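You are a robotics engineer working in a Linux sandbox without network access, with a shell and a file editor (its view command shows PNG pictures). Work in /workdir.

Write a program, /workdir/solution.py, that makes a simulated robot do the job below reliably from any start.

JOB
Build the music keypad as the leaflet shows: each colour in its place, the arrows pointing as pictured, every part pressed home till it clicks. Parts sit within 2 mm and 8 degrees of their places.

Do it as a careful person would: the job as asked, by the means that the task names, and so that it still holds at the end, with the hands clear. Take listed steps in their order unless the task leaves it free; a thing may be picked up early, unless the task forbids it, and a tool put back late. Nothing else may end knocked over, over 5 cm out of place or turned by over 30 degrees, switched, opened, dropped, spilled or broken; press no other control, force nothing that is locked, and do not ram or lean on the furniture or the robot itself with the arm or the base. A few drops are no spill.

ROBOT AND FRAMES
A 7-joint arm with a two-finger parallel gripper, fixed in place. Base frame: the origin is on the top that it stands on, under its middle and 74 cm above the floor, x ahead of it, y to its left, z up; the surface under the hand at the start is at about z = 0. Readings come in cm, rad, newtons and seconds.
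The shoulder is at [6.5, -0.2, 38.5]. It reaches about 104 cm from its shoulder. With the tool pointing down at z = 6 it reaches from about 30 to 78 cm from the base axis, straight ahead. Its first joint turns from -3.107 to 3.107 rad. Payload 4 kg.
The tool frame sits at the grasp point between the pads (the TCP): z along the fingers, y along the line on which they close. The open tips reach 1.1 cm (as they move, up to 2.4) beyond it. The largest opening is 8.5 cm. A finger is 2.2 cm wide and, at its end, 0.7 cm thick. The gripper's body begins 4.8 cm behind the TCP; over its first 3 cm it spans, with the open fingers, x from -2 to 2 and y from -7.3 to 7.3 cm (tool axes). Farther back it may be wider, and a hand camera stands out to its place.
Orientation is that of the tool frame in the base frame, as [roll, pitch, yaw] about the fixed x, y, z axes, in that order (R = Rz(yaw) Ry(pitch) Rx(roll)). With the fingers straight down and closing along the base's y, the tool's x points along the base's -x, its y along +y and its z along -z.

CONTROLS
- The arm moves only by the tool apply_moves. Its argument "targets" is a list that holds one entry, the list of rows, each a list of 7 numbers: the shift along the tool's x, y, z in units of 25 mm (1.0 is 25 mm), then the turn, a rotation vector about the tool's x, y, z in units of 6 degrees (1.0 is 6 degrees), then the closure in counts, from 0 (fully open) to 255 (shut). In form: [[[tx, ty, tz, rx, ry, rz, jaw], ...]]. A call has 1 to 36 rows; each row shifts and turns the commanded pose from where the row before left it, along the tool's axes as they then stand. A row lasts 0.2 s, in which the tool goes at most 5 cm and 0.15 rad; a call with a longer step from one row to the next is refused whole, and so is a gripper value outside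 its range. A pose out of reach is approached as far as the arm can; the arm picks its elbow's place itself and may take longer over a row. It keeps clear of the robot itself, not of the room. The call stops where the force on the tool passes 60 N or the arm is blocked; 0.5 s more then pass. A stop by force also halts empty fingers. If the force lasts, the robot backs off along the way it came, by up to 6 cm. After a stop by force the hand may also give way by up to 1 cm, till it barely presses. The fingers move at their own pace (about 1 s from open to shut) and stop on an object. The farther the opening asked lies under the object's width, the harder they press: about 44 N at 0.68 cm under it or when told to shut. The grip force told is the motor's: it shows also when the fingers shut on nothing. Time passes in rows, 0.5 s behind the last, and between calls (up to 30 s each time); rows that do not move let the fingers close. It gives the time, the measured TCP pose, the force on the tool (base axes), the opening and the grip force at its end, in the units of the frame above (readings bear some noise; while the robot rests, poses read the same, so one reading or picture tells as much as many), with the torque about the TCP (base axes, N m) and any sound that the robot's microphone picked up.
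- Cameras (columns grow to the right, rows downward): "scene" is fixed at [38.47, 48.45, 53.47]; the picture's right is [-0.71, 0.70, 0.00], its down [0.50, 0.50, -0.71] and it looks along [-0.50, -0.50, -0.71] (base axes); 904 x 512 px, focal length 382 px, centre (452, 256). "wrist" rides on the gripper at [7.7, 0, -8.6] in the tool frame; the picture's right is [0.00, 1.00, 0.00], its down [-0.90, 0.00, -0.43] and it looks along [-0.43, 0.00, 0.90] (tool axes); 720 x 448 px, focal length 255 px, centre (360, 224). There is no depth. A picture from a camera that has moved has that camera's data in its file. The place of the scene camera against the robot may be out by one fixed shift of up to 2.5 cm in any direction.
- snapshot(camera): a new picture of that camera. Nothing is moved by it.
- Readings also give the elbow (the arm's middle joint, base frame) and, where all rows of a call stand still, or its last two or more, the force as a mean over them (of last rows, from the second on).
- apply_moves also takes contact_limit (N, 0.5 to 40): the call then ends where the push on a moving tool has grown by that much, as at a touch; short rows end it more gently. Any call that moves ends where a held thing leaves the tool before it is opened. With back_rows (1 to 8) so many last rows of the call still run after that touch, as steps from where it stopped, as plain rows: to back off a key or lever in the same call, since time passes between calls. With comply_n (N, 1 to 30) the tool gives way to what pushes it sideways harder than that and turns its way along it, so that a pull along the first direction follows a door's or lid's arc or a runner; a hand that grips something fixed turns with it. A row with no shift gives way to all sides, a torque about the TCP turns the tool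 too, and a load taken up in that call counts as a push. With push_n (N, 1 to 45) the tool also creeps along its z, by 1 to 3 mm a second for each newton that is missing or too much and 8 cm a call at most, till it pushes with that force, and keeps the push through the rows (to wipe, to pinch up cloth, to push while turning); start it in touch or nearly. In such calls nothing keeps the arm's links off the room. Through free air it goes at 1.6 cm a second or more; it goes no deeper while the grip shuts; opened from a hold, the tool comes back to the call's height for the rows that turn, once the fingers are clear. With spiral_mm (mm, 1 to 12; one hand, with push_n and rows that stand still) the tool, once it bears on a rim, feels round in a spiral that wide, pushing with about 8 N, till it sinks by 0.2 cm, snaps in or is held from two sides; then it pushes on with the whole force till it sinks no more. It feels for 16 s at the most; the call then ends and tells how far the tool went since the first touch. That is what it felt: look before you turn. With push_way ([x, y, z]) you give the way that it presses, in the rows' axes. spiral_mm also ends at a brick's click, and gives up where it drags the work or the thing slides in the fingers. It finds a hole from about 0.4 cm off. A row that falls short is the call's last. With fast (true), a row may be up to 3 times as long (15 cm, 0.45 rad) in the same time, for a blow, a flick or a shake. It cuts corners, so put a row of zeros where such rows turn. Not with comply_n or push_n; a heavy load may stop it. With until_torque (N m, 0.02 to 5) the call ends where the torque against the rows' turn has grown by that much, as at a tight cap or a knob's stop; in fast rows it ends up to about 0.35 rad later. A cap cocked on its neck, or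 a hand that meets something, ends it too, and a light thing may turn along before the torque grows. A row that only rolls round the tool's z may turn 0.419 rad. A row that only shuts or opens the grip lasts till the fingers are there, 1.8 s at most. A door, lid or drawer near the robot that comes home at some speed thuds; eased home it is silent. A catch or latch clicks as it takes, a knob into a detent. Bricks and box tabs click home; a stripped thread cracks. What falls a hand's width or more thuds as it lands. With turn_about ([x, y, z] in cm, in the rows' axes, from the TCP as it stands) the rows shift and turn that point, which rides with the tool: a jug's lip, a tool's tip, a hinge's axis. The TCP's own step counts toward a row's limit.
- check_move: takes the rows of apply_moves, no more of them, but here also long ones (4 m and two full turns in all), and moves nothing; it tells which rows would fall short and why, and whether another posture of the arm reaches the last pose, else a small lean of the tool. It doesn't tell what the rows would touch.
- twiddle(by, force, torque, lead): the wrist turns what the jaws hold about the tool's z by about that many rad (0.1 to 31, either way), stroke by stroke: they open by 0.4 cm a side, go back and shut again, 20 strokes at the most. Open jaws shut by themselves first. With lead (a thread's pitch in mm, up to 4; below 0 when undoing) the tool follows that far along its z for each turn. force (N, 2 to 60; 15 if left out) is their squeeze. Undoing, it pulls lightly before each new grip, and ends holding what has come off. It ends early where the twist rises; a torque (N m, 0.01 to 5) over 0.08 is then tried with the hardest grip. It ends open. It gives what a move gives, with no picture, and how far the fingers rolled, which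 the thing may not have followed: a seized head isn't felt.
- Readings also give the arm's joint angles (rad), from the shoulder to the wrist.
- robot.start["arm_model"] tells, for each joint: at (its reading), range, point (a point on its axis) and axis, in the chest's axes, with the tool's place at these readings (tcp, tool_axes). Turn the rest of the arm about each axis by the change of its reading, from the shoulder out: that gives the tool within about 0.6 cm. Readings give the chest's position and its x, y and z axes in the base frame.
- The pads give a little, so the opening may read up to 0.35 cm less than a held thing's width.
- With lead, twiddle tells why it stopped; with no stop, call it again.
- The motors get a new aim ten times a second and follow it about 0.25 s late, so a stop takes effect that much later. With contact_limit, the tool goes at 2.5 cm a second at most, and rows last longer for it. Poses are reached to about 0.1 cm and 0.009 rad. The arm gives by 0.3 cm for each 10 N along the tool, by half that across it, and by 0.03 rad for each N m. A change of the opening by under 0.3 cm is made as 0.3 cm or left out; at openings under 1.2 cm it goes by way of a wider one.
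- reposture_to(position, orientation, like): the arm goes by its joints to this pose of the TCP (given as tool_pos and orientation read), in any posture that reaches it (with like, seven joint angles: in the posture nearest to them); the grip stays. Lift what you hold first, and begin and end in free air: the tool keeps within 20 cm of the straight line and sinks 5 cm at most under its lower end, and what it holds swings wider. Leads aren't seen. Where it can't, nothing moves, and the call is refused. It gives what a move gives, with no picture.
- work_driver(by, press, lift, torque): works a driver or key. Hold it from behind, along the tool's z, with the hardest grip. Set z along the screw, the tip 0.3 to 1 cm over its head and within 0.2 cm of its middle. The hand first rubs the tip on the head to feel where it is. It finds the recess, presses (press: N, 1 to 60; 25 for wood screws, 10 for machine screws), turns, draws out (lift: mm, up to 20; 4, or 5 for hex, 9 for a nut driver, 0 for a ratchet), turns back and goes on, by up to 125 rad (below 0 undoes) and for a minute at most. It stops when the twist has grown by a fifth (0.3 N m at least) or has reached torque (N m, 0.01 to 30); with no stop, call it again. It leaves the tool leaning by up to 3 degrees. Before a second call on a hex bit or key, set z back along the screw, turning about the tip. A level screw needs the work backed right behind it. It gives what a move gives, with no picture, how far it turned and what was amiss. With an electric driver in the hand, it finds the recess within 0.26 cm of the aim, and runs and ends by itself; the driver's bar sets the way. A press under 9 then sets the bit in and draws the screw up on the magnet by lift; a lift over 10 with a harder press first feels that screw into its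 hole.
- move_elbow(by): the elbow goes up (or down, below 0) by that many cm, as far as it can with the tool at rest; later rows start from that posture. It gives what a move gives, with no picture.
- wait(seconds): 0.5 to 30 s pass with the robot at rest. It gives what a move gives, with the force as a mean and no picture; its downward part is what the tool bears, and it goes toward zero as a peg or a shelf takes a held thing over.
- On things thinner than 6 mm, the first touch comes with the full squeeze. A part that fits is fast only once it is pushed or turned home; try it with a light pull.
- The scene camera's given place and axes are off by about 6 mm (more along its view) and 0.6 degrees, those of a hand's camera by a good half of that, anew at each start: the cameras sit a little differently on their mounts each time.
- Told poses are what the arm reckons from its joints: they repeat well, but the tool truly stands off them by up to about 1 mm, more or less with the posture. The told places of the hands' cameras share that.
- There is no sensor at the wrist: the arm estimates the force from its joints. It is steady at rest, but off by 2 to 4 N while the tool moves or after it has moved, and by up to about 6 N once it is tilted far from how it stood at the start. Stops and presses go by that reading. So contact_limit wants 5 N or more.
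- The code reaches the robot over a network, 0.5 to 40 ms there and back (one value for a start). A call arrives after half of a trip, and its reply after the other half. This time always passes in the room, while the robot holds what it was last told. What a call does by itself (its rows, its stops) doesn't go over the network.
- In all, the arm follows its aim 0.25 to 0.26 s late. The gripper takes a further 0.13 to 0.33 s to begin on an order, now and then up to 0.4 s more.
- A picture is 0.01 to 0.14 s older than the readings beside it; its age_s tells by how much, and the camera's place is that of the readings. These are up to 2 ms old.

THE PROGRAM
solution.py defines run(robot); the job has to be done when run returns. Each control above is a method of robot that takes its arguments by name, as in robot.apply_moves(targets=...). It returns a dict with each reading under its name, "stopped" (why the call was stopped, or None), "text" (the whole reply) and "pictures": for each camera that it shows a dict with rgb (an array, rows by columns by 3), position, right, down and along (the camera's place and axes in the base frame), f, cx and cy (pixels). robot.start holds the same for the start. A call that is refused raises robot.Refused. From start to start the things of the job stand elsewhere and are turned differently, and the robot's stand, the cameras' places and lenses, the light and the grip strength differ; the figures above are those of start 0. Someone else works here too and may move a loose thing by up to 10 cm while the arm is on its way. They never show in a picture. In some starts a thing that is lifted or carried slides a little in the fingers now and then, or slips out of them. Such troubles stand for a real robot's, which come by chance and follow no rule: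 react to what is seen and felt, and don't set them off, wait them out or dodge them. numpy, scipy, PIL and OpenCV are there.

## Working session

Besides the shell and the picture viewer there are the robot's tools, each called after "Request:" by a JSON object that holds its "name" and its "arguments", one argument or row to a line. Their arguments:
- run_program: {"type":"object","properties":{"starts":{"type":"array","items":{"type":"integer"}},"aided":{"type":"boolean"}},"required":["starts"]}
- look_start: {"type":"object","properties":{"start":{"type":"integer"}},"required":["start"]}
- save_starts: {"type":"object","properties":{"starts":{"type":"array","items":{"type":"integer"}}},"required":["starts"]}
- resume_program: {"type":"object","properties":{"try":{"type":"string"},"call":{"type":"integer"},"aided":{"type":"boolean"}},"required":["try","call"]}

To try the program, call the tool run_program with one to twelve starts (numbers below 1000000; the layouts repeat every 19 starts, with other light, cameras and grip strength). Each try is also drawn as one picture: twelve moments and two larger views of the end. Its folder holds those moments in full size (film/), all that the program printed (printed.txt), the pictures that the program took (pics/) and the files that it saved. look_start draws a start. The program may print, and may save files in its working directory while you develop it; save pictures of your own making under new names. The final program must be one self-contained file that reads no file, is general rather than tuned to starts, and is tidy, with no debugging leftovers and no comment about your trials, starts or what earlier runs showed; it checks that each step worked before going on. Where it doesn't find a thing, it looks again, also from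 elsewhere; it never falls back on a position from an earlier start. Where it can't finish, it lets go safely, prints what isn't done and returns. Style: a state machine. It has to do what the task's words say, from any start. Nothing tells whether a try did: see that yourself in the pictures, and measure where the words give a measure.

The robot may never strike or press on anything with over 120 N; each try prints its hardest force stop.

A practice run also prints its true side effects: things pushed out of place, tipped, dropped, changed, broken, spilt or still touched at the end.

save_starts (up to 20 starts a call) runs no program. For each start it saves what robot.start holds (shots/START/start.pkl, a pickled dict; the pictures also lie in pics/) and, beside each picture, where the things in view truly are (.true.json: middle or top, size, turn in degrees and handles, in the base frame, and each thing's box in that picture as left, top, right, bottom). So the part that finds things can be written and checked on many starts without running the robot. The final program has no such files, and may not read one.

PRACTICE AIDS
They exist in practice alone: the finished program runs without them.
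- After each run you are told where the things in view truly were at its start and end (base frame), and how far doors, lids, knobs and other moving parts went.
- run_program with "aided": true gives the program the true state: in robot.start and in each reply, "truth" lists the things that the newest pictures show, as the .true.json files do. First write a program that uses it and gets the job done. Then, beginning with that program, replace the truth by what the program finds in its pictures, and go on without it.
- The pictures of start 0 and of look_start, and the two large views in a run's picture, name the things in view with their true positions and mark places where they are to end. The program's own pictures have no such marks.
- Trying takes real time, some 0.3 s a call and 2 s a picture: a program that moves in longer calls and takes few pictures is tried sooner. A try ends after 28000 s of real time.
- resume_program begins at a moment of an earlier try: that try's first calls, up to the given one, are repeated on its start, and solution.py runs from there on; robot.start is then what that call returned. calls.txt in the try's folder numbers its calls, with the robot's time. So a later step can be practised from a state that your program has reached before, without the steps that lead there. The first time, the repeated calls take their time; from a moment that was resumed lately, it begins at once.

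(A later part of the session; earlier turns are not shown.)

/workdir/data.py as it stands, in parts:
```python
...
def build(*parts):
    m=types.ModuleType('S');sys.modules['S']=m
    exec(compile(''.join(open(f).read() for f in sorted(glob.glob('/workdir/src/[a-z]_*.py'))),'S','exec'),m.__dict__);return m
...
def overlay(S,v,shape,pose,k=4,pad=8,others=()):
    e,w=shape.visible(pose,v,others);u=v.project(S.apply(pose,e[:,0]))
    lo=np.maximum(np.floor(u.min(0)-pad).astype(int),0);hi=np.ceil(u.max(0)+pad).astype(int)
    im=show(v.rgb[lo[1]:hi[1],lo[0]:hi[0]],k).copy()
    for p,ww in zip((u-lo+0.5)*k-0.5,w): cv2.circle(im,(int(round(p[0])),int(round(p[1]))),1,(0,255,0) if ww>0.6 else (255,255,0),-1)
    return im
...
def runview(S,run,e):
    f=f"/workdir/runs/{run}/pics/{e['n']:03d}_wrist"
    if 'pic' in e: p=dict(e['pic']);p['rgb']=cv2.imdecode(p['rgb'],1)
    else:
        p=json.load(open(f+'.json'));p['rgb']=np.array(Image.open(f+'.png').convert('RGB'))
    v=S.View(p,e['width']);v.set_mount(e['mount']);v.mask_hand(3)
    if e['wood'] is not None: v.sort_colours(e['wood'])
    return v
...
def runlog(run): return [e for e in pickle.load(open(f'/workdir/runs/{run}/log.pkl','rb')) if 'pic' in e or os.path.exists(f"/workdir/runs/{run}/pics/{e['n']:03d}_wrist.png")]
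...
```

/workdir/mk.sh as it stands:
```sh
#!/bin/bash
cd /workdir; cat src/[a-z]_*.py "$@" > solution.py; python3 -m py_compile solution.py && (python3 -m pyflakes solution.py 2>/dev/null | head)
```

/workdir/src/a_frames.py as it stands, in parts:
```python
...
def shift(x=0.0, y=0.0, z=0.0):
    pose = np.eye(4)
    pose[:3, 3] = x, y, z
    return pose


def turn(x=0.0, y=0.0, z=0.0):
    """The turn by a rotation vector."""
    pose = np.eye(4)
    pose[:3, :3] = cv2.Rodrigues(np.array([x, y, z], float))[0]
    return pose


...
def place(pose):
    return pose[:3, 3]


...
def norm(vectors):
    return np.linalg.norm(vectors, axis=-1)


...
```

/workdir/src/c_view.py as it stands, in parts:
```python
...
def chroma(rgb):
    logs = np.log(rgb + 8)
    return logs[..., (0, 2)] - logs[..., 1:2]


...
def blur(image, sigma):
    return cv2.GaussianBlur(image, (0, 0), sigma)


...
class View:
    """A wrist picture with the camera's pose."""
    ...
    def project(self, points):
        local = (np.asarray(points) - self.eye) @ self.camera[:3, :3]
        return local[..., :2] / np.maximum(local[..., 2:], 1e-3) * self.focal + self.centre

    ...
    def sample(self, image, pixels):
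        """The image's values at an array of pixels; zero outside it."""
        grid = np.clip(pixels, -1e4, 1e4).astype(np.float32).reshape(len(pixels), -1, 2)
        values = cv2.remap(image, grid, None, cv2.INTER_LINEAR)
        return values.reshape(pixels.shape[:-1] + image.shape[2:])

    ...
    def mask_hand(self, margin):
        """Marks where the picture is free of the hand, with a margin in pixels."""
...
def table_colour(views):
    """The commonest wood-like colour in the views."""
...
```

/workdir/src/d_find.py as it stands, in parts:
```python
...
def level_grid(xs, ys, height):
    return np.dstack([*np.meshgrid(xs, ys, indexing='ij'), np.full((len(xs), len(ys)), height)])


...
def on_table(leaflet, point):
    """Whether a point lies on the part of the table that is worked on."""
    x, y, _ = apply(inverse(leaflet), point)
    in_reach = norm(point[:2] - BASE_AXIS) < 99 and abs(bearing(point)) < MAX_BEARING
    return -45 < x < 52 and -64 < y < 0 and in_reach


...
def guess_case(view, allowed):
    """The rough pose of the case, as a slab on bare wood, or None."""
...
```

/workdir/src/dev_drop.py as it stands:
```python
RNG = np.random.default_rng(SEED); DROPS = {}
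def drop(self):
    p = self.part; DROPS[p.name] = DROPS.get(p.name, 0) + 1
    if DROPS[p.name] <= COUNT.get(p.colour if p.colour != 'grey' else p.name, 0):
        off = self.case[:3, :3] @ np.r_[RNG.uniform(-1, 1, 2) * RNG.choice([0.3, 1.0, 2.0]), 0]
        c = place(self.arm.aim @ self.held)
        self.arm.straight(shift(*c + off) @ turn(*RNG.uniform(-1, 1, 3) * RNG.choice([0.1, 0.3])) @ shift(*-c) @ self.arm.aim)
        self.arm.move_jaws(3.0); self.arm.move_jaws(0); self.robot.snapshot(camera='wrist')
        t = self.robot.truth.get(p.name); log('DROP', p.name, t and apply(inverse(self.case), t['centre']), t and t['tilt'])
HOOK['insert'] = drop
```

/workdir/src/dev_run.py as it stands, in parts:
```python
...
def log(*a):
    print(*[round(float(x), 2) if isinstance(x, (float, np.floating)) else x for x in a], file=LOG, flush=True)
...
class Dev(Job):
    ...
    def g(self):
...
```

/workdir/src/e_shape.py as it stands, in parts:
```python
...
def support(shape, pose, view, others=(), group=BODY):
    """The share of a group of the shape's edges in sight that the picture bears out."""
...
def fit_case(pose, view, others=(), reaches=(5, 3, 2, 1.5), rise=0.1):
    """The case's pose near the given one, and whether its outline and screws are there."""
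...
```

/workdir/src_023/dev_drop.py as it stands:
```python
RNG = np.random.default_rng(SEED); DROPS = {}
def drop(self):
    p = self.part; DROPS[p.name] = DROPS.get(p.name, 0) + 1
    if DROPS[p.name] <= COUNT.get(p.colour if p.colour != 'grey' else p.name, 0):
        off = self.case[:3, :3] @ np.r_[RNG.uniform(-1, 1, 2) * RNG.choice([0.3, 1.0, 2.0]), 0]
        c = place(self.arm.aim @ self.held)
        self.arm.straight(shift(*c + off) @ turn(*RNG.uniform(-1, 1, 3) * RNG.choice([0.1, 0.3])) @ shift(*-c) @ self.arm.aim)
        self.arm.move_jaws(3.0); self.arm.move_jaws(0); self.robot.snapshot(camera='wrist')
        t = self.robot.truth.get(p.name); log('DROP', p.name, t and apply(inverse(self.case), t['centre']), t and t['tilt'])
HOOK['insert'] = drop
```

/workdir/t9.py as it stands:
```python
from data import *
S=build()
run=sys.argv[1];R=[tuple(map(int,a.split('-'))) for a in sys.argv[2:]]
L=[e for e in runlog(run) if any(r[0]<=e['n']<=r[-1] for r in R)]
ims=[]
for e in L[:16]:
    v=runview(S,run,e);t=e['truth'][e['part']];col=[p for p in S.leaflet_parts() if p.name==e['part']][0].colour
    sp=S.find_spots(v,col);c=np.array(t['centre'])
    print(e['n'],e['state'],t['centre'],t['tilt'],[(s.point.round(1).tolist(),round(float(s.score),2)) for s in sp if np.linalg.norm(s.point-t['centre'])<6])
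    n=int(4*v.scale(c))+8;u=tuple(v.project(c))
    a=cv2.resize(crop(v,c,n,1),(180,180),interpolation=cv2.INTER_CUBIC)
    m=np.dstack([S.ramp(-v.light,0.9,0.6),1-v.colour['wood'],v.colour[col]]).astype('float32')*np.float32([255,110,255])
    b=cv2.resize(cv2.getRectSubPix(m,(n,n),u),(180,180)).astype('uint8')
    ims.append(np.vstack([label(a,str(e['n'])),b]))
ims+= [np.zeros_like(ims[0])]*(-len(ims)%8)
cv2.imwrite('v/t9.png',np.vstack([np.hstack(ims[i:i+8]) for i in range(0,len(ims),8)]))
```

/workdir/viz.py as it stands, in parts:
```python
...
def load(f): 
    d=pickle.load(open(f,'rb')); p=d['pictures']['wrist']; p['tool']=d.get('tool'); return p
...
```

```bash
cd /workdir && cat > src/dev_t.py <<'EOF'
RESUME = ('025_start4', 131); SEED = 2
COUNT = {'white cap': 3, 'knob': 5}
OFFS = {'green switch': 0.25, 'teal cap': 0.2, 'pink cap': 0.12, 'orange cap': 0.27, 'knob': 0.2}
MAX_TROUBLES = 12
EOF
cat >> src/dev_drop.py <<'EOF'
_hs = Dev.has_slid
def hs(self, view):
    r = _hs(self, view); d = OFFS.pop(self.part.name, 0)
    if d:
        a = RNG.uniform(0, 6.28); self.held = shift(d * np.cos(a), d * np.sin(a)) @ self.held; log('OFFSET', d, a)
    return r
Dev.has_slid = hs
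EOF
./mk.sh src/dev_run.py src/dev_t.py src/dev_drop.py
```

```text
(no output)
```

Request:
{"name": "resume_program", "arguments": {
  "try": "025_start4",
  "call": 131,
  "aided": true
}}

```text
start 4: the program ran to its end; ended at 1074 s after 535 calls; force stops 0; side effects: none; picture: runs/026_start4/film.png
truly, at the start (base frame, cm): keypad case middle [37.4, 15.9, 1.4], turned 23.0 degrees; teal key cap middle [36.9, -5.9, 0.5], turned -69.0 degrees; red key switch middle [49.6, 9.2, 0.9], turned 99.0 degrees; white key cap middle [35.1, 5.1, 0.5], turned 148.0 degrees; yellow key switch middle [47.8, 21.8, 0.9], turned 99.0 degrees; pink key cap middle [49.5, 14.0, 0.5], turned 86.0 degrees; green key switch middle [55.2, 6.0, 0.9], turned 12.0 degrees; orange key cap middle [58.7, 15.1, 0.5], turned -83.0 degrees; volume knob middle [40.5, 2.9, 0.8], turned -34.0 degrees
truly, at the end (base frame, cm): keypad case middle [37.3, 16.7, 1.4], turned 23.0 degrees; teal key cap middle [33.5, 15.1, 2.9], turned 24.0 degrees; white key cap middle [35.3, 15.8, 2.9], turned 24.0 degrees; pink key cap middle [37.0, 16.6, 2.9], turned 113.0 degrees; orange key cap middle [38.8, 17.3, 2.9], turned 23.0 degrees; volume knob middle [41.3, 18.4, 2.5], turned -131.0 degrees; switch holder middle [22.0, 14.2, 0.4], turned -4.0 degrees; keypad leaflet middle [47.9, 42.2, 13.3], turned -12.0 degrees
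insert: the white cap slipped out
insert: the white cap slipped out
insert: the knob slipped out
insert: the knob slipped out
insert: the knob slipped out
insert: the knob slipped out
insert: the knob slipped out
set_down: the knob is still not ready to be fitted
The keypad is built.
{'white cap set down': 2, 'knob set down': 8} calls 666 pics 138 t 1073.6 cpu 83 maxf 17
```

```bash
cd /workdir && grep -E -A1 "OFFSET|SPIRAL" runs/026_start4/log.txt | grep -v "^--" | cut -c1-330; grep -E "DROP|^  sure|measure|pick|   case|share|^press" runs/026_start4/log.txt | sed -n '/DROP/,$p' | cut -c1-125
```

```text
OFFSET 0.25 1.64
     #151 [39.01, 16.9, 4.38] [-1.0, -1.5, 0.5] 1.56 touch
     SPIRAL 223.2 [39.05, 17.46, 4.08] [-2.9, 0.3, 5.9] None | joints allow a turn about the tool's z of: [4.189, -4.363] the tool went since the first touch: [0.06, 0.55, -0.28]
     #152 [39.05, 17.46, 4.08] [-2.9, 0.3, 5.9] 1.56 
OFFSET 0.2 1.87
     #195 [33.82, 15.41, 5.45] [-1.9, -0.4, -0.2] 1.64 touch
     SPIRAL 285.7 [33.82, 15.22, 5.07] [-0.6, 0.5, 0.2] stopped in row 2: it sank and bears again, or is held from two sides; the commanded pose is now the measured one | joints allow a turn about the tool's z of: [4.363, -4.538] the tool went since the first touch: [-0.01, -0.19, -0.36] heard: snap
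     #196 [33.82, 15.22, 5.07] [-0.6, 0.5, 0.2] 1.64 stopped in row 2: it sank and bears again, or is held from two sides; the commanded pose i heard: snap
OFFSET 0.12 2.66
     #321 [37.38, 16.77, 5.05] [-2.7, -3.3, -0.5] 1.72 touch
OFFSET 0.27 3.98
     #342 [39.32, 17.39, 5.41] [-2.9, 0.1, 0.9] 1.69 touch
     SPIRAL 521.8 [39.09, 17.44, 5.04] [-3.2, 1.3, -0.1] stopped in row 2: it sank and bears again, or is held from two sides; the commanded pose is now the measured one | joints allow a turn about the tool's z of: [4.189, -4.363] the tool went since the first touch: [-0.27, 0.04, -0.36] heard: snap
     #343 [39.09, 17.44, 5.04] [-3.2, 1.3, -0.1] 1.69 stopped in row 2: it sank and bears again, or is held from two sides; the commanded pose i heard: snap
OFFSET 0.2 3.28
     #656 [41.9, 18.58, 5.66] [-1.0, -1.3, 0.8] 2.16 touch
     SPIRAL 1065.1 [41.7, 18.58, 4.4] [0.7, -1.7, 0.3] stopped in row 2: it sank and bears again, or is held from two sides; the commanded pose is now the measured one | joints allow a turn about the tool's z of: [4.189, -4.189] the tool went since the first touch: [-0.22, 0.01, -1.24] heard: snap
     #657 [41.7, 18.58, 4.4] [0.7, -1.7, 0.3] 2.16 stopped in row 2: it sank and bears again, or is held from two sides; the commanded pose i heard: snap
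DROP white cap [-1.67 -0.87  5.4 ] 13
  measure [40.9   6.51  0.9 ] 0.84 4 180.0 0.52
  sure 0.84 [40.86  6.58  1.04] tilt 180.0 [ 4.86 -8.62 -4.89] ([36.0, 15.2, 5.4], 13)
  pick [ 0.22 58.75  2.72  0.05 -0.04  0.79] to [-0.02 28.29  2.54 -0.   -0.   -0.59] MOVE 3.1
  measure [53.41 -1.01  0.87] 0.89 4 103.39 0.5
  sure 0.89 [53.01 -0.95  0.93] tilt 103.39 [0.02 0.04 0.  ] ([53.5, -1.0, 0.8], 103)
  pick [-0.02 64.34  2.85  0.01 -0.    0.53] to [-0.47 28.45  2.44  0.97  0.69 -0.47] MOVE 3.1
  measure [53.23 -0.93  0.85] 1.0 4 0.0 0.35
  sure 1.0 [53.37 -0.83  0.04] tilt 0.0 [-0.03  0.07  0.06] ([53.4, -0.9, 0.5], 0)
  pick [-0.01 47.77  2.71  0.53 -0.   -0.  ] to [ 0.49 33.62  5.04 -0.09 -0.    0.  ] FIT 3.1
DROP white cap [-2.17 -0.    3.  ] 0
  measure [34.54 17.56  0.9 ] 0.68 4 0.57 0.19
  sure 0.68 [35.18 15.85  2.52] tilt 0.57 [-0.02  0.05  0.05] ([35.2, 15.8, 3.0], 0)
press #297 white cap t 463.6
  share white cap True [0.89 1.   0.94] [ 0.02 -0.01  0.03] case [0.97 0.91] [37.17 16.66 -0.03]
  measure [48.83 14.11  0.9 ] 1.1 2 0.0 0.61
  sure 1.1 [49.48 14.01 -0.02] tilt 0.0 [-0.02  0.01  0.  ] ([49.5, 14.0, 0.5], 0)
  pick [ 0.31 46.1   2.65 -0.38 -0.    0.  ] to [ 0.49 35.5   5.01 -0.09 -0.    0.  ] FIT 3.1
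   case [0.95 0.92] height 0.07 -0.05 -> verify
  share pink cap True [0.85 1.   0.96] [ 0.   -0.01  0.02] case [0.95 0.95] [37.21 16.68 -0.04]
  measure [58.6  15.11  0.9 ] 1.07 2 0.0 0.7
  sure 1.07 [58.63 15.17 -0.02] tilt 0.0 [-0.07  0.07  0.01] ([58.7, 15.1, 0.5], 0)
  pick [ 0.27 54.71  2.65 -1.72  0.    0.  ] to [ 0.49 37.44  5.   -0.08 -0.    0.  ] FIT 3.1
     SPIRAL 521.8 [39.09, 17.44, 5.04] [-3.2, 1.3, -0.1] stopped in row 2: it sank and bears again, or is held from two sides
   case [0.92 0.95] height 0.43 0.07 -> verify
  share orange cap True [0.85 1.   0.92] [ 0.   -0.    0.02] case [0.93 0.96] [37.24 16.66 -0.06]
  measure [40.2   2.17  0.9 ] 0.93 2 0.0 0.68
  sure 0.93 [40.4   2.91 -0.02] tilt 0.0 [-0.1   0.01 -0.02] ([40.5, 2.9, 0.8], 0)
  pick [ 0.08 34.97  2.89 -0.08 -0.    0.  ] to [ 0.48 40.23  4.55 -0.08 -0.    0.  ] FIT 3.5
DROP knob [7.99 1.76 0.86] 180
  measure [43.88 21.43  0.9 ] 0.82 4 180.0 0.46
  sure 0.82 [43.84 21.45  1.62] tilt 180.0 [-0.06  0.05  0.02] ([43.9, 21.4, 0.8], 180)
  pick [ 0.38 65.65  2.69 -0.25  0.2   0.76] to [-0.42 29.42  2.41  0.92  0.63 -0.47] MOVE 3.5
  measure [53.7  -0.57  1.17] 0.83 4 87.45 0.47
  sure 0.83 [52.75 -0.86  1.05] tilt 87.45 [-0.06  0.05 -0.01] ([53.5, -0.5, 1.1], 86)
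  pick [ 0.15 65.23  2.8   0.39 -0.25  0.61] to [-0.02 30.64  2.54 -0.   -0.   -0.52] MOVE 3.5
  measure [53.2  -1.01  1.23] 0.85 4 0.0 0.65
  sure 0.85 [52.76 -0.96 -0.05] tilt 0.0 [-0.04  0.04 -0.05] ([52.8, -1.0, 0.8], 0)
  pick [-0.02 47.22  2.86 -0.11 -0.    0.  ] to [ 0.48 40.28  4.62 -0.08 -0.    0.  ] FIT 3.5
DROP knob [5.96 1.17 2.49] 0
  measure [41.92 21.08  0.9 ] 0.89 4 0.91 0.51
  sure 0.89 [42.28 20.1   1.64] tilt 0.91 [-0.01  0.01 -0.06] ([42.3, 20.1, 2.5], 0)
  pick [ 0.51 41.77  4.24  1.19 -0.    0.01] to [-0.02 46.64  2.6  -0.   -0.   -0.01] MOVE 3.5
  measure [53.   -1.02  0.74] 0.88 4 0.0 0.47
  sure 0.88 [52.98 -1.01 -0.03] tilt 0.0 [-0.02 -0.01 -0.03] ([53.0, -1.0, 0.8], 0)
  pick [-0.02 47.44  2.87 -0.11 -0.    0.  ] to [ 0.48 40.25  4.6  -0.08 -0.    0.  ] FIT 3.5
DROP knob [ 2.85 -1.62  5.4 ] 5
  measure [43.04 14.25  0.9 ] 0.75 4 180.0 0.43
  sure 0.75 [42.75 14.59  1.63] tilt 180.0 [ 2.25 -1.71 -4.57] ([40.5, 16.3, 5.4], 5)
  pick [-0.21 40.68  2.71 -1.23  0.74  0.26] to [-0.42 29.42  2.41  0.92  0.63 -0.47] MOVE 3.5
  measure [53.76 -0.59  1.09] 0.82 4 87.1 0.46
  sure 0.82 [52.94 -1.03  1.04] tilt 87.1 [-0.06  0.05 -0.02] ([53.7, -0.7, 1.1], 86)
  pick [ 0.14 65.74  2.79  0.37 -0.24  0.62] to [-0.02 30.92  2.55 -0.   -0.   -0.51] MOVE 3.5
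  measure [53.16 -0.97  1.25] 0.88 4 0.0 0.6
  sure 0.88 [52.68 -1.01 -0.02] tilt 0.0 [-0.02  0.09 -0.02] ([52.7, -1.1, 0.8], 0)
  pick [-0.02 47.14  2.89  0.02 -0.   -0.  ] to [ 0.48 40.27  4.63 -0.08 -0.    0.  ] FIT 3.5
DROP knob [ 9.29 -1.76  0.78] 180
  measure [46.62 18.98  0.9 ] 0.87 4 180.0 0.47
  sure 0.87 [46.48 18.72  1.62] tilt 180.0 [-0.02  0.02  0.02] ([46.5, 18.7, 0.8], 180)
  pick [ 0.34 64.38  2.8  -0.21  0.14  0.65] to [-0.5  27.92  2.39  1.    0.76 -0.49] MOVE 3.5
  measure [53.63 -0.59  1.18] 0.86 4 86.79 0.48
  sure 0.86 [52.81 -1.03  1.02] tilt 86.79 [-0.09 -0.04 -0.04] ([53.6, -0.6, 1.1], 86)
  pick [ 0.14 65.69  2.77  0.37 -0.24  0.62] to [-0.02 31.21  2.57 -0.   -0.   -0.5 ] MOVE 3.5
  measure [53.4  -1.05  1.17] 0.85 4 0.0 0.46
  sure 0.85 [53.23 -0.99 -0.02] tilt 0.0 [-0.07  0.01 -0.02] ([53.3, -1.0, 0.8], 0)
  pick [-0.02 47.69  2.88 -0.11 -0.    0.  ] to [ 0.48 40.27  4.63 -0.08 -0.    0.  ] FIT 3.5
DROP knob [4.83 0.03 5.48] 7
  measure [44.43 20.93  0.9 ] 0.83 4 180.0 0.47
  sure 0.83 [44.4  20.55  1.63] tilt 180.0 [ 2.7   1.95 -4.67] ([41.7, 18.6, 5.5], 7)
  pick [ 0.32 65.01  2.7  -0.32  0.25  0.75] to [-0.42 29.42  2.41  0.92  0.63 -0.47] MOVE 3.5
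  measure [53.64 -0.67  1.11] 0.83 4 88.24 0.46
  sure 0.83 [52.87 -1.1   1.04] tilt 88.24 [-0.03 -0.01 -0.03] ([53.6, -0.7, 1.1], 86)
  pick [ 0.14 65.67  2.81  0.37 -0.24  0.62] to [-0.02 30.33  2.57 -0.   -0.   -0.53] MOVE 3.5
  measure [53.21 -0.96  1.19] 0.86 4 0.0 0.43
  sure 0.86 [52.77 -0.91 -0.05] tilt 0.0 [-0.03  0.09 -0.05] ([52.8, -1.0, 0.8], 0)
  pick [-0.02 47.23  2.85 -0.11 -0.    0.  ] to [ 0.48 40.27  4.61 -0.08 -0.    0.  ] FIT 3.5
     SPIRAL 1065.1 [41.7, 18.58, 4.4] [0.7, -1.7, 0.3] stopped in row 2: it sank and bears again, or is held from two sides; 
   case [0.89 0.97] height 1.13 -0.13 -> verify
  share knob True [0.82 1.  ] [ 0.02  0.01 -0.01] case [0.89 0.95] [37.2  16.66 -0.07]
  share teal cap True [0.91 1.   0.93] [-0.01 -0.    0.01] case [0.93 0.95] [37.27 16.66 -0.02]
  share white cap True [0.79 1.   0.96] [-0.01 -0.01  0.03] case [0.93 0.95] [37.27 16.66 -0.02]
  share pink cap True [0.9  1.   0.97] [-0.02  0.    0.02] case [0.93 0.95] [37.27 16.66 -0.02]
  share orange cap True [0.92 1.   0.93] [-0.01 -0.    0.02] case [0.93 0.95] [37.27 16.66 -0.02]
  share knob True [0.9 1. ] [ 0.01  0.   -0.  ] case [0.93 0.95] [37.27 16.66 -0.02]
```

```bash
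cd /workdir && ./mk.sh src/dev_run.py && rm -rf runs/02[456]_*/pics
```

```text
(no output)
```

Request:
{"name": "run_program", "arguments": {
  "starts": [68,71,72,76,83,88],
  "aided": true
}}

```text
start 68: the program ran to its end; ended at 396 s after 297 calls; force stops 0; side effects: none; picture: runs/027_start68/film.png
truly, at the start (base frame, cm): keypad case middle [23.2, 32.9, 1.4], turned 98.0 degrees; blue key switch middle [34.9, 13.9, 0.9], turned 48.0 degrees; teal key cap middle [30.2, 29.0, 0.5], turned -140.0 degrees; red key switch middle [30.4, 14.0, 0.9], turned 61.0 degrees; white key cap middle [34.5, 33.9, 0.5], turned 49.0 degrees; yellow key switch middle [23.4, 12.1, 0.9], turned -83.0 degrees; pink key cap middle [47.2, 15.6, 0.5], turned -177.0 degrees; green key switch middle [35.5, 19.8, 0.9], turned 13.0 degrees; orange key cap middle [53.9, 26.8, 0.5], turned -111.0 degrees; volume knob middle [38.3, 25.9, 0.8], turned -62.0 degrees
truly, at the end (base frame, cm): keypad case middle [23.2, 33.0, 1.4], turned 98.0 degrees; teal key cap middle [23.7, 28.9, 2.9], turned 97.0 degrees; white key cap middle [23.5, 30.8, 2.9], turned 98.0 degrees; pink key cap middle [23.2, 32.7, 2.9], turned -82.0 degrees; orange key cap middle [23.0, 34.6, 2.9], turned 98.0 degrees; volume knob middle [22.6, 37.4, 2.5], turned -9.0 degrees; switch holder middle [11.3, 25.4, 0.4], turned 0.0 degrees; keypad leaflet middle [30.9, 54.1, 13.3], turned 6.0 degrees
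verify: the yellow switch is not seen in its seat
verify: the yellow switch is not seen in its seat
The keypad is built.
{} calls 297 pics 79 t 395.9 cpu 38 maxf 25

start 71: the program ran to its end; ended at 425 s after 335 calls; force stops 0; side effects: none; picture: runs/027_start71/film.png
truly, at the start (base frame, cm): keypad case middle [18.3, -33.5, 1.4], turned -67.0 degrees; blue key switch middle [28.7, -22.6, 0.9], turned 91.0 degrees; teal key cap middle [16.7, -48.7, 0.5], turned 23.0 degrees; red key switch middle [27.4, -31.8, 0.9], turned -96.0 degrees; white key cap middle [6.8, -26.0, 0.5], turned 71.0 degrees; yellow key switch middle [25.4, -40.9, 0.9], turned -23.0 degrees; pink key cap middle [19.4, -52.8, 0.5], turned -7.0 degrees; green key switch middle [-2.0, -40.7, 0.9], turned -5.0 degrees; orange key cap middle [8.2, -38.0, 0.5], turned 78.0 degrees; volume knob middle [10.2, -59.7, 0.8], turned 137.0 degrees; keypad leaflet middle [45.4, -30.0, 13.3], turned -104.0 degrees; switch holder middle [18.7, -15.5, 0.4], turned -91.0 degrees
truly, at the end (base frame, cm): keypad case middle [18.3, -33.4, 1.4], turned -68.0 degrees; teal key cap middle [16.8, -29.7, 2.9], turned -67.0 degrees; white key cap middle [17.5, -31.4, 2.9], turned -67.0 degrees; pink key cap middle [18.2, -33.2, 2.9], turned 22.0 degrees; orange key cap middle [19.0, -34.9, 2.9], turned -68.0 degrees; volume knob middle [20.0, -37.5, 2.5], turned 152.0 degrees; switch holder middle [18.7, -15.5, 0.4], turned -91.0 degrees; keypad leaflet middle [45.4, -30.0, 13.3], turned -104.0 degrees
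The keypad is built.
{'white cap set down': 1, 'orange cap set down': 1} calls 335 pics 88 t 425.2 cpu 37 maxf 29

start 72: the program did not end by itself; ended at 868 s after 323 calls; force stops 0; side effects: none; picture: runs/027_start72/film.png
truly, at the start (base frame, cm): keypad case middle [28.4, -48.0, 1.4], turned -117.0 degrees; blue key switch middle [36.6, -12.9, 0.9], turned -9.0 degrees; teal key cap middle [29.4, -21.8, 0.5], turned 131.0 degrees; white key cap middle [31.1, -1.7, 0.5], turned -103.0 degrees; yellow key switch middle [28.6, -28.2, 0.9], turned 171.0 degrees; pink key cap middle [18.6, -21.0, 0.5], turned 7.0 degrees; green key switch middle [19.8, -16.9, 0.9], turned 162.0 degrees; volume knob middle [38.4, -24.5, 0.8], turned 36.0 degrees; keypad leaflet middle [54.9, -23.9, 13.3], turned -93.0 degrees
truly, at the end (base frame, cm): keypad case middle [28.4, -48.0, 1.4], turned -117.0 degrees; blue key switch middle [36.6, -12.9, 0.9], turned -9.0 degrees; teal key cap middle [29.4, -21.8, 0.5], turned 131.0 degrees; red key switch middle [18.6, -25.9, 0.9], turned -46.0 degrees; white key cap middle [31.1, -1.7, 0.5], turned -103.0 degrees; yellow key switch middle [28.6, -28.2, 0.9], turned 171.0 degrees; pink key cap middle [18.6, -21.0, 0.5], turned 7.0 degrees; green key switch middle [19.8, -16.9, 0.9], turned 162.0 degrees; orange key cap middle [17.2, -45.5, 0.5], turned 176.0 degrees; volume knob middle [38.4, -24.5, 0.8], turned 36.0 degrees; keypad leaflet middle [54.9, -23.9, 13.3], turned -93.0 degrees; switch holder middle [24.2, -6.2, 0.4], turned -85.0 degrees
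survey: the leaflet is not in sight
survey: the leaflet is not in sight
survey: the leaflet is not in sight
survey: the leaflet is not in sight
survey: the leaflet is not in sight
survey: the leaflet is not in sight
survey: the leaflet is not in sight
survey: the leaflet is not in sight
survey: the leaflet is not in sight
survey: the leaflet is not in sight
survey: the leaflet is not in sight
survey: the leaflet is not in sight
survey: the leaflet is not in sight
survey: the leaflet is not in sight

start 76: the program ran to its end; ended at 467 s after 328 calls; force stops 0; side effects: none; picture: runs/027_start76/film.png
truly, at the start (base frame, cm): keypad case middle [36.1, 1.8, 1.4], turned -93.0 degrees; blue key switch middle [8.8, 29.7, 0.9], turned -116.0 degrees; teal key cap middle [43.0, 20.4, 0.5], turned 178.0 degrees; red key switch middle [25.1, 14.5, 0.9], turned -75.0 degrees; white key cap middle [41.3, 12.2, 0.5], turned -37.0 degrees; yellow key switch middle [26.6, 10.6, 0.9], turned 38.0 degrees; pink key cap middle [26.4, 27.6, 0.5], turned -165.0 degrees; green key switch middle [33.7, 22.0, 0.9], turned 27.0 degrees; orange key cap middle [21.1, 25.1, 0.5], turned 149.0 degrees; volume knob middle [12.5, 23.1, 0.8], turned -35.0 degrees
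truly, at the end (base frame, cm): keypad case middle [35.7, 9.5, 1.4], turned -95.0 degrees; teal key cap middle [36.1, 13.6, 2.9], turned -95.0 degrees; white key cap middle [35.9, 11.7, 2.9], turned -96.0 degrees; pink key cap middle [35.8, 9.8, 2.9], turned 85.0 degrees; orange key cap middle [35.6, 7.9, 2.9], turned -95.0 degrees; volume knob middle [35.3, 5.1, 2.5], turned -26.0 degrees; switch holder middle [4.3, 18.1, 0.4], turned 5.0 degrees
verify: the red switch is not seen in its seat
verify: the yellow switch is not seen in its seat
verify: the yellow switch is not seen in its seat
The keypad is built.
{} calls 328 pics 92 t 466.5 cpu 44 maxf 27

start 83: the program ran to its end; ended at 1344 s after 752 calls; force stops 0; side effects: none; picture: runs/027_start83/film.png
truly, at the start (base frame, cm): keypad case middle [57.3, 6.4, 1.4], turned 21.0 degrees; blue key switch middle [51.0, -3.1, 0.9], turned 99.0 degrees; teal key cap middle [72.3, 12.6, 0.5], turned -179.0 degrees; red key switch middle [68.4, -1.9, 0.9], turned 67.0 degrees; white key cap middle [54.5, -9.8, 0.5], turned -62.0 degrees; yellow key switch middle [69.2, 8.6, 0.9], turned -107.0 degrees; pink key cap middle [75.6, -5.2, 0.5], turned 46.0 degrees; green key switch middle [38.3, 12.6, 0.9], turned 83.0 degrees; orange key cap middle [48.8, -16.1, 0.5], turned -75.0 degrees; volume knob middle [55.1, -4.1, 0.8], turned -68.0 degrees; switch holder middle [39.9, 2.7, 0.4], turned 0.0 degrees; keypad leaflet middle [50.2, 29.4, 13.3], turned 0.0 degrees
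truly, at the end (base frame, cm): keypad case middle [57.3, 6.4, 1.4], turned 21.0 degrees; blue key switch middle [51.0, -3.1, 0.9], turned 99.0 degrees; teal key cap middle [72.3, 12.6, 0.5], turned -179.0 degrees; red key switch middle [68.4, -1.9, 0.9], turned 67.0 degrees; white key cap middle [54.5, -9.8, 0.5], turned -62.0 degrees; yellow key switch middle [69.2, 8.6, 0.9], turned -107.0 degrees; pink key cap middle [75.6, -5.2, 0.5], turned 46.0 degrees; green key switch middle [38.3, 12.6, 0.9], turned 83.0 degrees; orange key cap middle [48.8, -16.1, 0.5], turned -75.0 degrees; volume knob middle [55.1, -4.1, 0.8], turned -68.0 degrees; switch holder middle [39.9, 2.7, 0.4], turned 0.0 degrees
find_case: the case is not in sight
find_case: the case is not in sight
find_case: the case is not in sight
find_case: the case is not in sight
find_case: the case is not in sight
find_case: the case is not in sight
find_case: the case is not in sight
find_case: the case is not in sight
find_case: the case is not in sight
find_case: the case is not in sight
find_case: the case is not in sight
find_case: the case is not in sight
find_case: the case is not in sight
Not fitted: blue switch, red switch, yellow switch, green switch, teal cap, white cap, pink cap, orange cap, knob
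{} calls 752 pics 362 t 1344.2 cpu 149 maxf 3

start 88: the program ran to its end; ended at 396 s after 297 calls; force stops 0; side effects: none; picture: runs/027_start88/film.png
truly, at the start (base frame, cm): keypad case middle [33.8, 24.9, 1.4], turned 57.0 degrees; blue key switch middle [29.5, 12.7, 0.9], turned 179.0 degrees; teal key cap middle [52.4, 7.3, 0.5], turned 128.0 degrees; red key switch middle [19.7, -3.6, 0.9], turned 67.0 degrees; white key cap middle [44.6, -3.2, 0.5], turned 71.0 degrees; yellow key switch middle [27.5, 6.6, 0.9], turned -82.0 degrees; pink key cap middle [51.4, 23.0, 0.5], turned 108.0 degrees; green key switch middle [25.7, 12.5, 0.9], turned 133.0 degrees; orange key cap middle [46.4, 6.3, 0.5], turned -2.0 degrees; volume knob middle [33.8, 9.8, 0.8], turned -150.0 degrees; keypad leaflet middle [34.4, 43.9, 13.3], turned -5.0 degrees; switch holder middle [13.9, 14.4, 0.4], turned -6.0 degrees
truly, at the end (base frame, cm): keypad case middle [32.9, 25.1, 1.4], turned 55.0 degrees; teal key cap middle [30.5, 21.7, 2.9], turned 55.0 degrees; white key cap middle [31.6, 23.3, 2.9], turned 54.0 degrees; pink key cap middle [32.7, 24.8, 2.9], turned 144.0 degrees; orange key cap middle [33.8, 26.4, 2.9], turned 55.0 degrees; volume knob middle [35.4, 28.6, 2.5], turned -111.0 degrees; keypad leaflet middle [34.4, 43.9, 13.3], turned -5.0 degrees; switch holder middle [13.9, 14.4, 0.4], turned -6.0 degrees
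The keypad is built.
{'red switch set down': 1} calls 297 pics 75 t 396.2 cpu 36 maxf 24
```

```bash
cd /workdir && ls runs/027_start72 runs/027_start83; ls runs/027_start72/pics | head -12 | xargs; head -5 runs/027_start83/log.txt; tail -3 runs/027_start72/log.txt; python3 - <<'EOF'
import glob,cv2,numpy as np
rows=[]
for r in (72,83):
    F=[f for f in sorted(glob.glob(f'runs/027_start{r}/pics/*_wrist.png'))]
    print(len(F),F[:14])
EOF
head -30 runs/027_start72/calls.txt | cut -c1-60 | xargs
```

```text
runs/027_start72:
calls.txt
film
film.png
log.txt
pics
printed.txt
solution.py

runs/027_start83:
calls.txt
film
film.png
log.pkl
log.txt
pics
printed.txt
solution.py
000_scene.json 000_scene.png 000_wrist.json 000_wrist.png 006_wrist.json 006_wrist.png 008_wrist.json 008_wrist.png 011_wrist.json 011_wrist.png 013_wrist.json 013_wrist.png
survey #0 None t 0.0
  votes 28.44 7 [50. 30.  0.] 0.0
find_case #17 None t 32.3
  TROUBLE the case is not in sight  None
recover #65 None t 114.7
  TROUBLE the leaflet is not in sight  None
recover #314 None t 849.1
survey #314 None t 849.1
130 ['runs/027_start72/pics/000_wrist.png', 'runs/027_start72/pics/006_wrist.png', 'runs/027_start72/pics/008_wrist.png', 'runs/027_start72/pics/011_wrist.png', 'runs/027_start72/pics/013_wrist.png', 'runs/027_start72/pics/016_wrist.png', 'runs/027_start72/pics/018_wrist.png', 'runs/027_start72/pics/022_wrist.png', 'runs/027_start72/pics/025_wrist.png', 'runs/027_start72/pics/028_wrist.png', 'runs/027_start72/pics/034_wrist.png', 'runs/027_start72/pics/036_wrist.png', 'runs/027_start72/pics/039_wrist.png', 'runs/027_start72/pics/041_wrist.png']
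363 ['runs/027_start83/pics/000_wrist.png', 'runs/027_start83/pics/006_wrist.png', 'runs/027_start83/pics/008_wrist.png', 'runs/027_start83/pics/011_wrist.png', 'runs/027_start83/pics/013_wrist.png', 'runs/027_start83/pics/016_wrist.png', 'runs/027_start83/pics/018_wrist.png', 'runs/027_start83/pics/021_wrist.png', 'runs/027_start83/pics/023_wrist.png', 'runs/027_start83/pics/026_wrist.png', 'runs/027_start83/pics/028_wrist.png', 'runs/027_start83/pics/030_wrist.png', 'runs/027_start83/pics/033_wrist.png', 'runs/027_start83/pics/035_wrist.png']
1 1.5 s apply_moves 2 2.8 s apply_moves 3 5.3 s reposture_to 4 6.2 s apply_moves 5 6.2 s snapshot 6 9.7 s apply_moves 7 9.7 s snapshot 8 13.2 s apply_moves 9 13.2 s snapshot 10 15.6 s apply_moves 11 15.6 s snapshot 12 21.0 s apply_moves 13 21.0 s snapshot 14 24.5 s apply_moves 15 24.5 s snapshot 16 29.9 s apply_moves 17 32.0 s move_elbow 18 32.0 s snapshot 19 37.9 s apply_moves 20 37.9 s snapshot 21 43.2 s apply_moves 22 43.2 s snapshot 23 44.5 s apply_moves 24 45.2 s apply_moves 25 47.4 s reposture_to 26 48.4 s apply_moves 27 48.4 s snapshot 28 51.9 s apply_moves 29 51.9 s snapshot 30 55.5 s apply_moves
```

```bash
cd /workdir && python3 - <<'EOF'
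import glob,cv2,numpy as np
rows=[]
for r,ns in ((72,(6,8,11)),(72,(13,16,25)),(83,(18,21,23))):
    rows.append(np.hstack([cv2.resize(cv2.imread(f'runs/027_start{r}/pics/{n:03d}_wrist.png'),None,fx=0.75,fy=0.75,interpolation=cv2.INTER_AREA) for n in ns]))
cv2.imwrite('v/a.png',np.vstack(rows))
EOF
```

```text
(no output)
```

View /workdir/v/a.png

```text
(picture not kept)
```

```bash
cd /workdir; ls shots | xargs; cat > t15.py <<'EOF'
from data import *
S=build()
def fview(run,n,w=0):
    f=f"/workdir/runs/{run}/pics/{n:03d}_wrist";p=json.load(open(f+'.json'));p['rgb']=np.array(Image.open(f+'.png').convert('RGB'))
    v=S.View(p,w);v.mask_hand(12);return v
if __name__=='__main__':
    vs=[fview('027_start72',n) for n in (6,8,11)];w=S.table_colour(vs);print(w,S.chroma(w),S.chroma(S.WOOD))
    v=vs[1];print('true wood',np.median(v.rgb[150:200,450:600].reshape(-1,3),0),S.chroma(np.median(v.rgb[150:200,450:600].reshape(-1,3),0)))
    L=runlog('027_start83');ims=[]
    print(L[8]['wood'],S.chroma(L[8]['wood']))
    for e in L[5:11]:
        v=runview(S,None,e);v.mask_hand(12);g=S.guess_case(v,lambda p:S.on_table(L[8]['leaflet'],p))
        print(e['n'],e['state'],g is not None and S.place(g))
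        if g is not None:
            for pose in (g,g@S.turn(z=np.pi)):
                pose,_=S.fit_case(pose,v,[],(8,5,3),.3);pose,seen=S.fit_case(pose,v,[],(2,1.5),.3);print('   ',S.place(pose),seen,np.round(S.fit_case.seen,2),round(S.support(S.CASE,pose,v,[],S.FAINT),2))
                if e['state']!='survey': ims.append(cv2.resize(overlay(S,v,S.CASE,pose,3),(480,300)))
    cv2.imwrite('v/a.png',np.hstack(ims[:3]))
EOF
python3 t15.py
```

```text
0 1 10 11 12 13 14 15 16 17 18 19 2 20 21 22 23 24 25 26 27 28 29 3 30 31 32 33 34 35 36 37 38 39 4 40 41 42 43 44 45 46 47 48 49 5 50 51 52 53 54 55 56 6 7 8 9
[209.548 157.086 128.254] [ 0.276 -0.192] [ 0.221 -0.353]
true wood [190. 125.  79.] [ 0.398 -0.424]
[140.147 118.877  83.962] [ 0.155 -0.322]
15 survey [57.457  6.057  0.   ]
    [57.179  5.573  0.04 ] True [0.72 0.4 ] 0.52
    [57.099  5.865 -0.101] False [0.38 0.47] 0.64
17 survey [56.578  6.529  0.   ]
    [56.906  6.3   -0.508] True [0.87 0.82] 0.82
    [56.726  6.357 -0.266] True [0.9  0.71] 0.52
19 find_case [56.967  6.352  0.   ]
    [57.082  6.383  0.25 ] False [0.3  0.52] 0.36
    [57.083  6.362  0.265] False [0.32 0.55] 0.25
21 find_case [57.086  6.358  0.   ]
    [57.123  6.356  0.205] False [0.33 0.53] 0.37
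    [57.118  6.336  0.205] False [0.34 0.54] 0.3
23 find_case [57.03   6.312  0.   ]
    [57.084  6.35   0.229] False [0.3  0.56] 0.35
    [57.066  6.33   0.213] False [0.32 0.5 ] 0.26
25 find_case [57.151  6.503  0.   ]
    [57.119  6.363  0.235] False [0.36 0.52] 0.36
    [57.123  6.365  0.248] False [0.37 0.53] 0.36
```

Request:
{"name": "save_starts", "arguments": {
  "starts": [100,101,102,103,104,105,106,107,108,109,110,111,112,113,114,115,116,117,118,119]
}}

```text
shots/100: start.pkl, pics/000_scene.true.json, pics/000_wrist.true.json
shots/101: start.pkl, pics/000_scene.true.json, pics/000_wrist.true.json
shots/102: start.pkl, pics/000_scene.true.json, pics/000_wrist.true.json
shots/103: start.pkl, pics/000_scene.true.json, pics/000_wrist.true.json
shots/104: start.pkl, pics/000_scene.true.json, pics/000_wrist.true.json
shots/105: start.pkl, pics/000_scene.true.json, pics/000_wrist.true.json
shots/106: start.pkl, pics/000_scene.true.json, pics/000_wrist.true.json
shots/107: start.pkl, pics/000_scene.true.json, pics/000_wrist.true.json
shots/108: start.pkl, pics/000_scene.true.json, pics/000_wrist.true.json
shots/109: start.pkl, pics/000_scene.true.json, pics/000_wrist.true.json
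shots/110: start.pkl, pics/000_scene.true.json, pics/000_wrist.true.json
shots/111: start.pkl, pics/000_scene.true.json, pics/000_wrist.true.json
shots/112: start.pkl, pics/000_scene.true.json, pics/000_wrist.true.json
shots/113: start.pkl, pics/000_scene.true.json, pics/000_wrist.true.json
shots/114: start.pkl, pics/000_scene.true.json, pics/000_wrist.true.json
shots/115: start.pkl, pics/000_scene.true.json, pics/000_wrist.true.json
shots/116: start.pkl, pics/000_scene.true.json, pics/000_wrist.true.json
shots/117: start.pkl, pics/000_scene.true.json, pics/000_wrist.true.json
shots/118: start.pkl, pics/000_scene.true.json, pics/000_wrist.true.json
shots/119: start.pkl, pics/000_scene.true.json, pics/000_wrist.true.json
```

View /workdir/v/a.png

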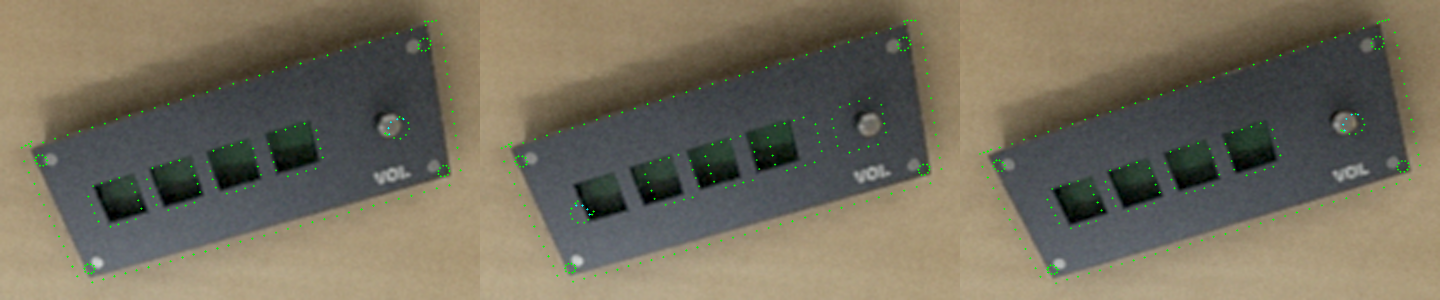

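```bash
cd /workdir && python3 - <<'EOF'
import glob,cv2,numpy as np
ims=[cv2.putText(cv2.resize(cv2.imread(f'shots/{n}/pics/000_wrist.png'),(300,187),interpolation=cv2.INTER_AREA),str(n),(3,180),0,.5,(255,255,255)) for n in range(100,120)]
cv2.imwrite('v/b.png',np.vstack([np.hstack(ims[i:i+5]) for i in range(0,20,5)]))
EOF
```

```text
(no output)
```

View /workdir/v/b.png

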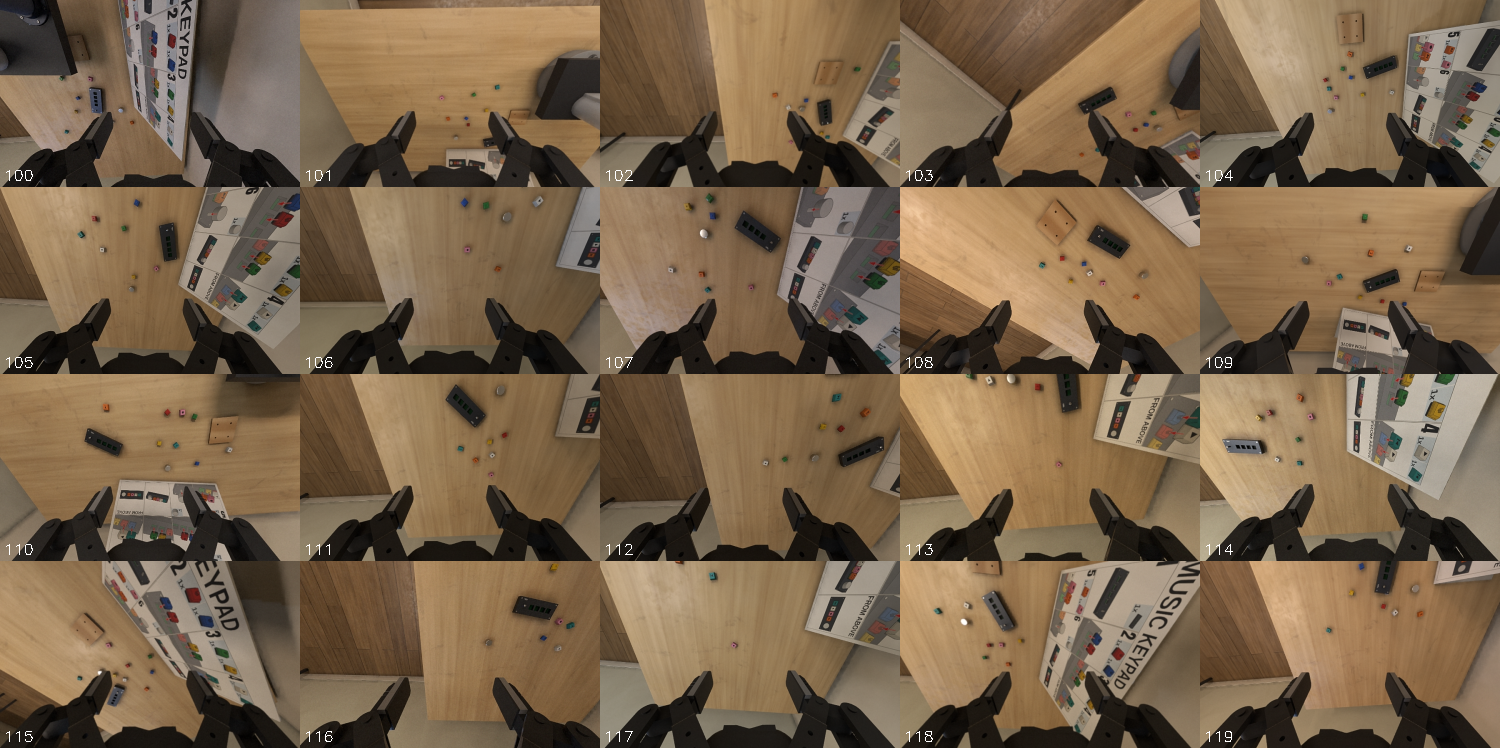

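```bash
cd /workdir && grep -h -A1 "^calibrate" runs/02[1457]_*/log.txt | grep "^ " | cut -d']' -f1 | xargs; grep -h "share.*False" runs/027_*/log.txt | cut -c1-80; grep -h votes runs/02[1457]_*/log.txt | awk '{printf "%s/%s ",$2,$3}'; echo; cat > t16.py <<'EOF'
from t15 import *
from scipy import ndimage
def modes(views):
    px=[]
    for v in views:
        ax=np.arange(-50,50,1.0);g=S.level_grid(ax+6,ax,0);r=S.norm(g[...,:2]-S.BASE_AXIS)
        u=v.project(g);ok=(v.sample(v.free,u)>0.9)&(r>22)&(r<42)&(S.norm((g-v.eye)[...,:2])<40)
        px.append(v.sample(S.blur(v.rgb,1.5),u)[ok])
    px=np.vstack(px);px=px[px[:,1]>0.7*np.median(px[:,1])];t=S.chroma(px)
    d=S.norm(t[:,None]-t[None,::5]);c=(d<0.07).sum(0);b=t[::5][c.argmax()]
    far=S.norm(t[::5]-b)>0.15;j=(c*far).argmax()
    return b.round(2),round(c.max()/len(t),2),(t[::5][j]-b).round(2),round(c[j]/len(t),2),(b-S.chroma(S.table_colour(views))).round(2)
print(72,*modes([fview('027_start72',n) for n in (6,8,11)]))
for f in sorted(glob.glob('runs/02[1457]_*/log.pkl')):
    L=pickle.load(open(f,'rb'))[:3];vs=[]
    for e in L:
        e['wood']=None;v=runview(S,None,e);v.mask_hand(12);vs.append(v)
    print(f[5:-8],*modes(vs))
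EOF
python3 t16.py; python3 t9.py 027_start68 $(grep "^verify.*yellow" runs/027_start68/log.txt | awk '{n=substr($2,2); printf "%d-%d ",n+1,n+2}')
```

```text
[-0.12 0.11 -0.23 [ 0.06 0.03 -0.14 [-0.1 0.25 -0.09 [0.43 0.29 0.38 [ 0.13 0.03 -0.33 [ 0.39 -0.12 -0.01 [-0.05 -0.1 -0.17 [ 0.22 -0.04 -0.04 [ 0.57 -0.05 -0.02 [-0.25 0.13 0.3 [0.18 0.08 0.04 [ 0.02 -0.15 -0.2 [ 0.55 -0.06 -0.02 [-0.04 0.02 -0.13 [ 0.33 -0.28 -0.18 [ 0.18 -0.09 -0.04 [ 0.29 -0.17 0.7 [ 0.25 -0.25 -0.14 [ 0.27 -0.18 -0.44
  share yellow switch False [0.55 0.18] [-0.06  0.01  0.  ] case [0.91 0.8 ] [23
  share yellow switch False [0.68 0.23] [-0.05  0.03  0.  ] case [0.91 0.8 ] [23
  share red switch False [0.59 0.05] [ 0.11 -0.    0.01] case [0.87 0.87] [35.87
  share yellow switch False [0.57 0.16] [-0.17  0.02 -0.03] case [0.91 0.85] [35
  share yellow switch False [0.75 0.1 ] [-0.    0.02 -0.  ] case [0.92 0.82] [35
33.46/5 37.2/5 33.14/5 20.71/11 21.37/11 35.52/5 25.83/11 31.2/5 31.16/5 30.87/7 35.55/7 25.68/11 31.17/5 32.09/7 22.97/11 33.26/7 32.68/5 31.56/7 28.44/7 36.43/5 
72 [ 0.42 -0.45] 0.89 [-0.06  0.14] 0.03 [ 0.15 -0.26]
021_start1 [ 0.22 -0.34] 0.75 [-0.11  0.2 ] 0.15 [-0.01  0.01]
021_start3 [ 0.2 -0.3] 0.95 [-0.08  0.15] 0.01 [-0.02  0.04]
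021_start5 [ 0.19 -0.35] 0.84 [-0.11  0.19] 0.11 [-0.01  0.02]
021_start8 [ 0.33 -0.42] 0.78 [-0.05  0.14] 0.2 [0.01 0.04]
024_start13 [ 0.25 -0.36] 0.97 [ 0.1  -0.11] 0.02 [0.02 0.01]
024_start16 [ 0.21 -0.33] 0.89 [-0.19  0.34] 0.02 [-0.01  0.03]
024_start17 [ 0.2  -0.34] 0.88 [ 0.09 -0.14] 0.02 [-0.    0.05]
024_start18 [ 0.16 -0.23] 0.87 [-0.09  0.17] 0.01 [-0.03  0.05]
024_start2 [ 0.21 -0.36] 0.74 [-0.07  0.14] 0.13 [-0.01  0.06]
024_start6 [ 0.23 -0.35] 0.95 [-0.12  0.21] 0.0 [-0.01  0.05]
025_start10 [ 0.22 -0.28] 0.92 [ 0.26 -0.2 ] 0.0 [-0.01  0.04]
025_start17 [ 0.19 -0.34] 0.88 [ 0.11 -0.13] 0.02 [-0.02  0.04]
025_start2 [ 0.21 -0.36] 0.74 [-0.07  0.14] 0.13 [-0.01  0.06]
025_start4 [ 0.21 -0.35] 0.95 [-0.12  0.22] 0.0 [-0.01  0.02]
025_start9 [ 0.2 -0.3] 0.91 [ 0.11 -0.11] 0.04 [-0.02  0.04]
027_start68 [ 0.18 -0.34] 0.91 [-0.1   0.17] 0.0 [-0.01  0.05]
027_start71 [ 0.21 -0.35] 0.84 [-0.1   0.21] 0.08 [-0.02  0.03]
027_start76 [ 0.3  -0.38] 0.9 [-0.13  0.23] 0.0 [-0.02  0.04]
027_start83 [ 0.13 -0.28] 0.85 [ 0.1  -0.12] 0.05 [-0.02  0.04]
027_start88 [ 0.21 -0.36] 0.87 [-0.07  0.14] 0.04 [-0.03  0.05]
117 verify [23.2, 32.7, 1.9] 0 [([23.3, 32.4, 0.9], 0.15)]
137 verify [23.2, 32.7, 1.8] 0 [([23.2, 32.4, 0.9], 0.2)]
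```

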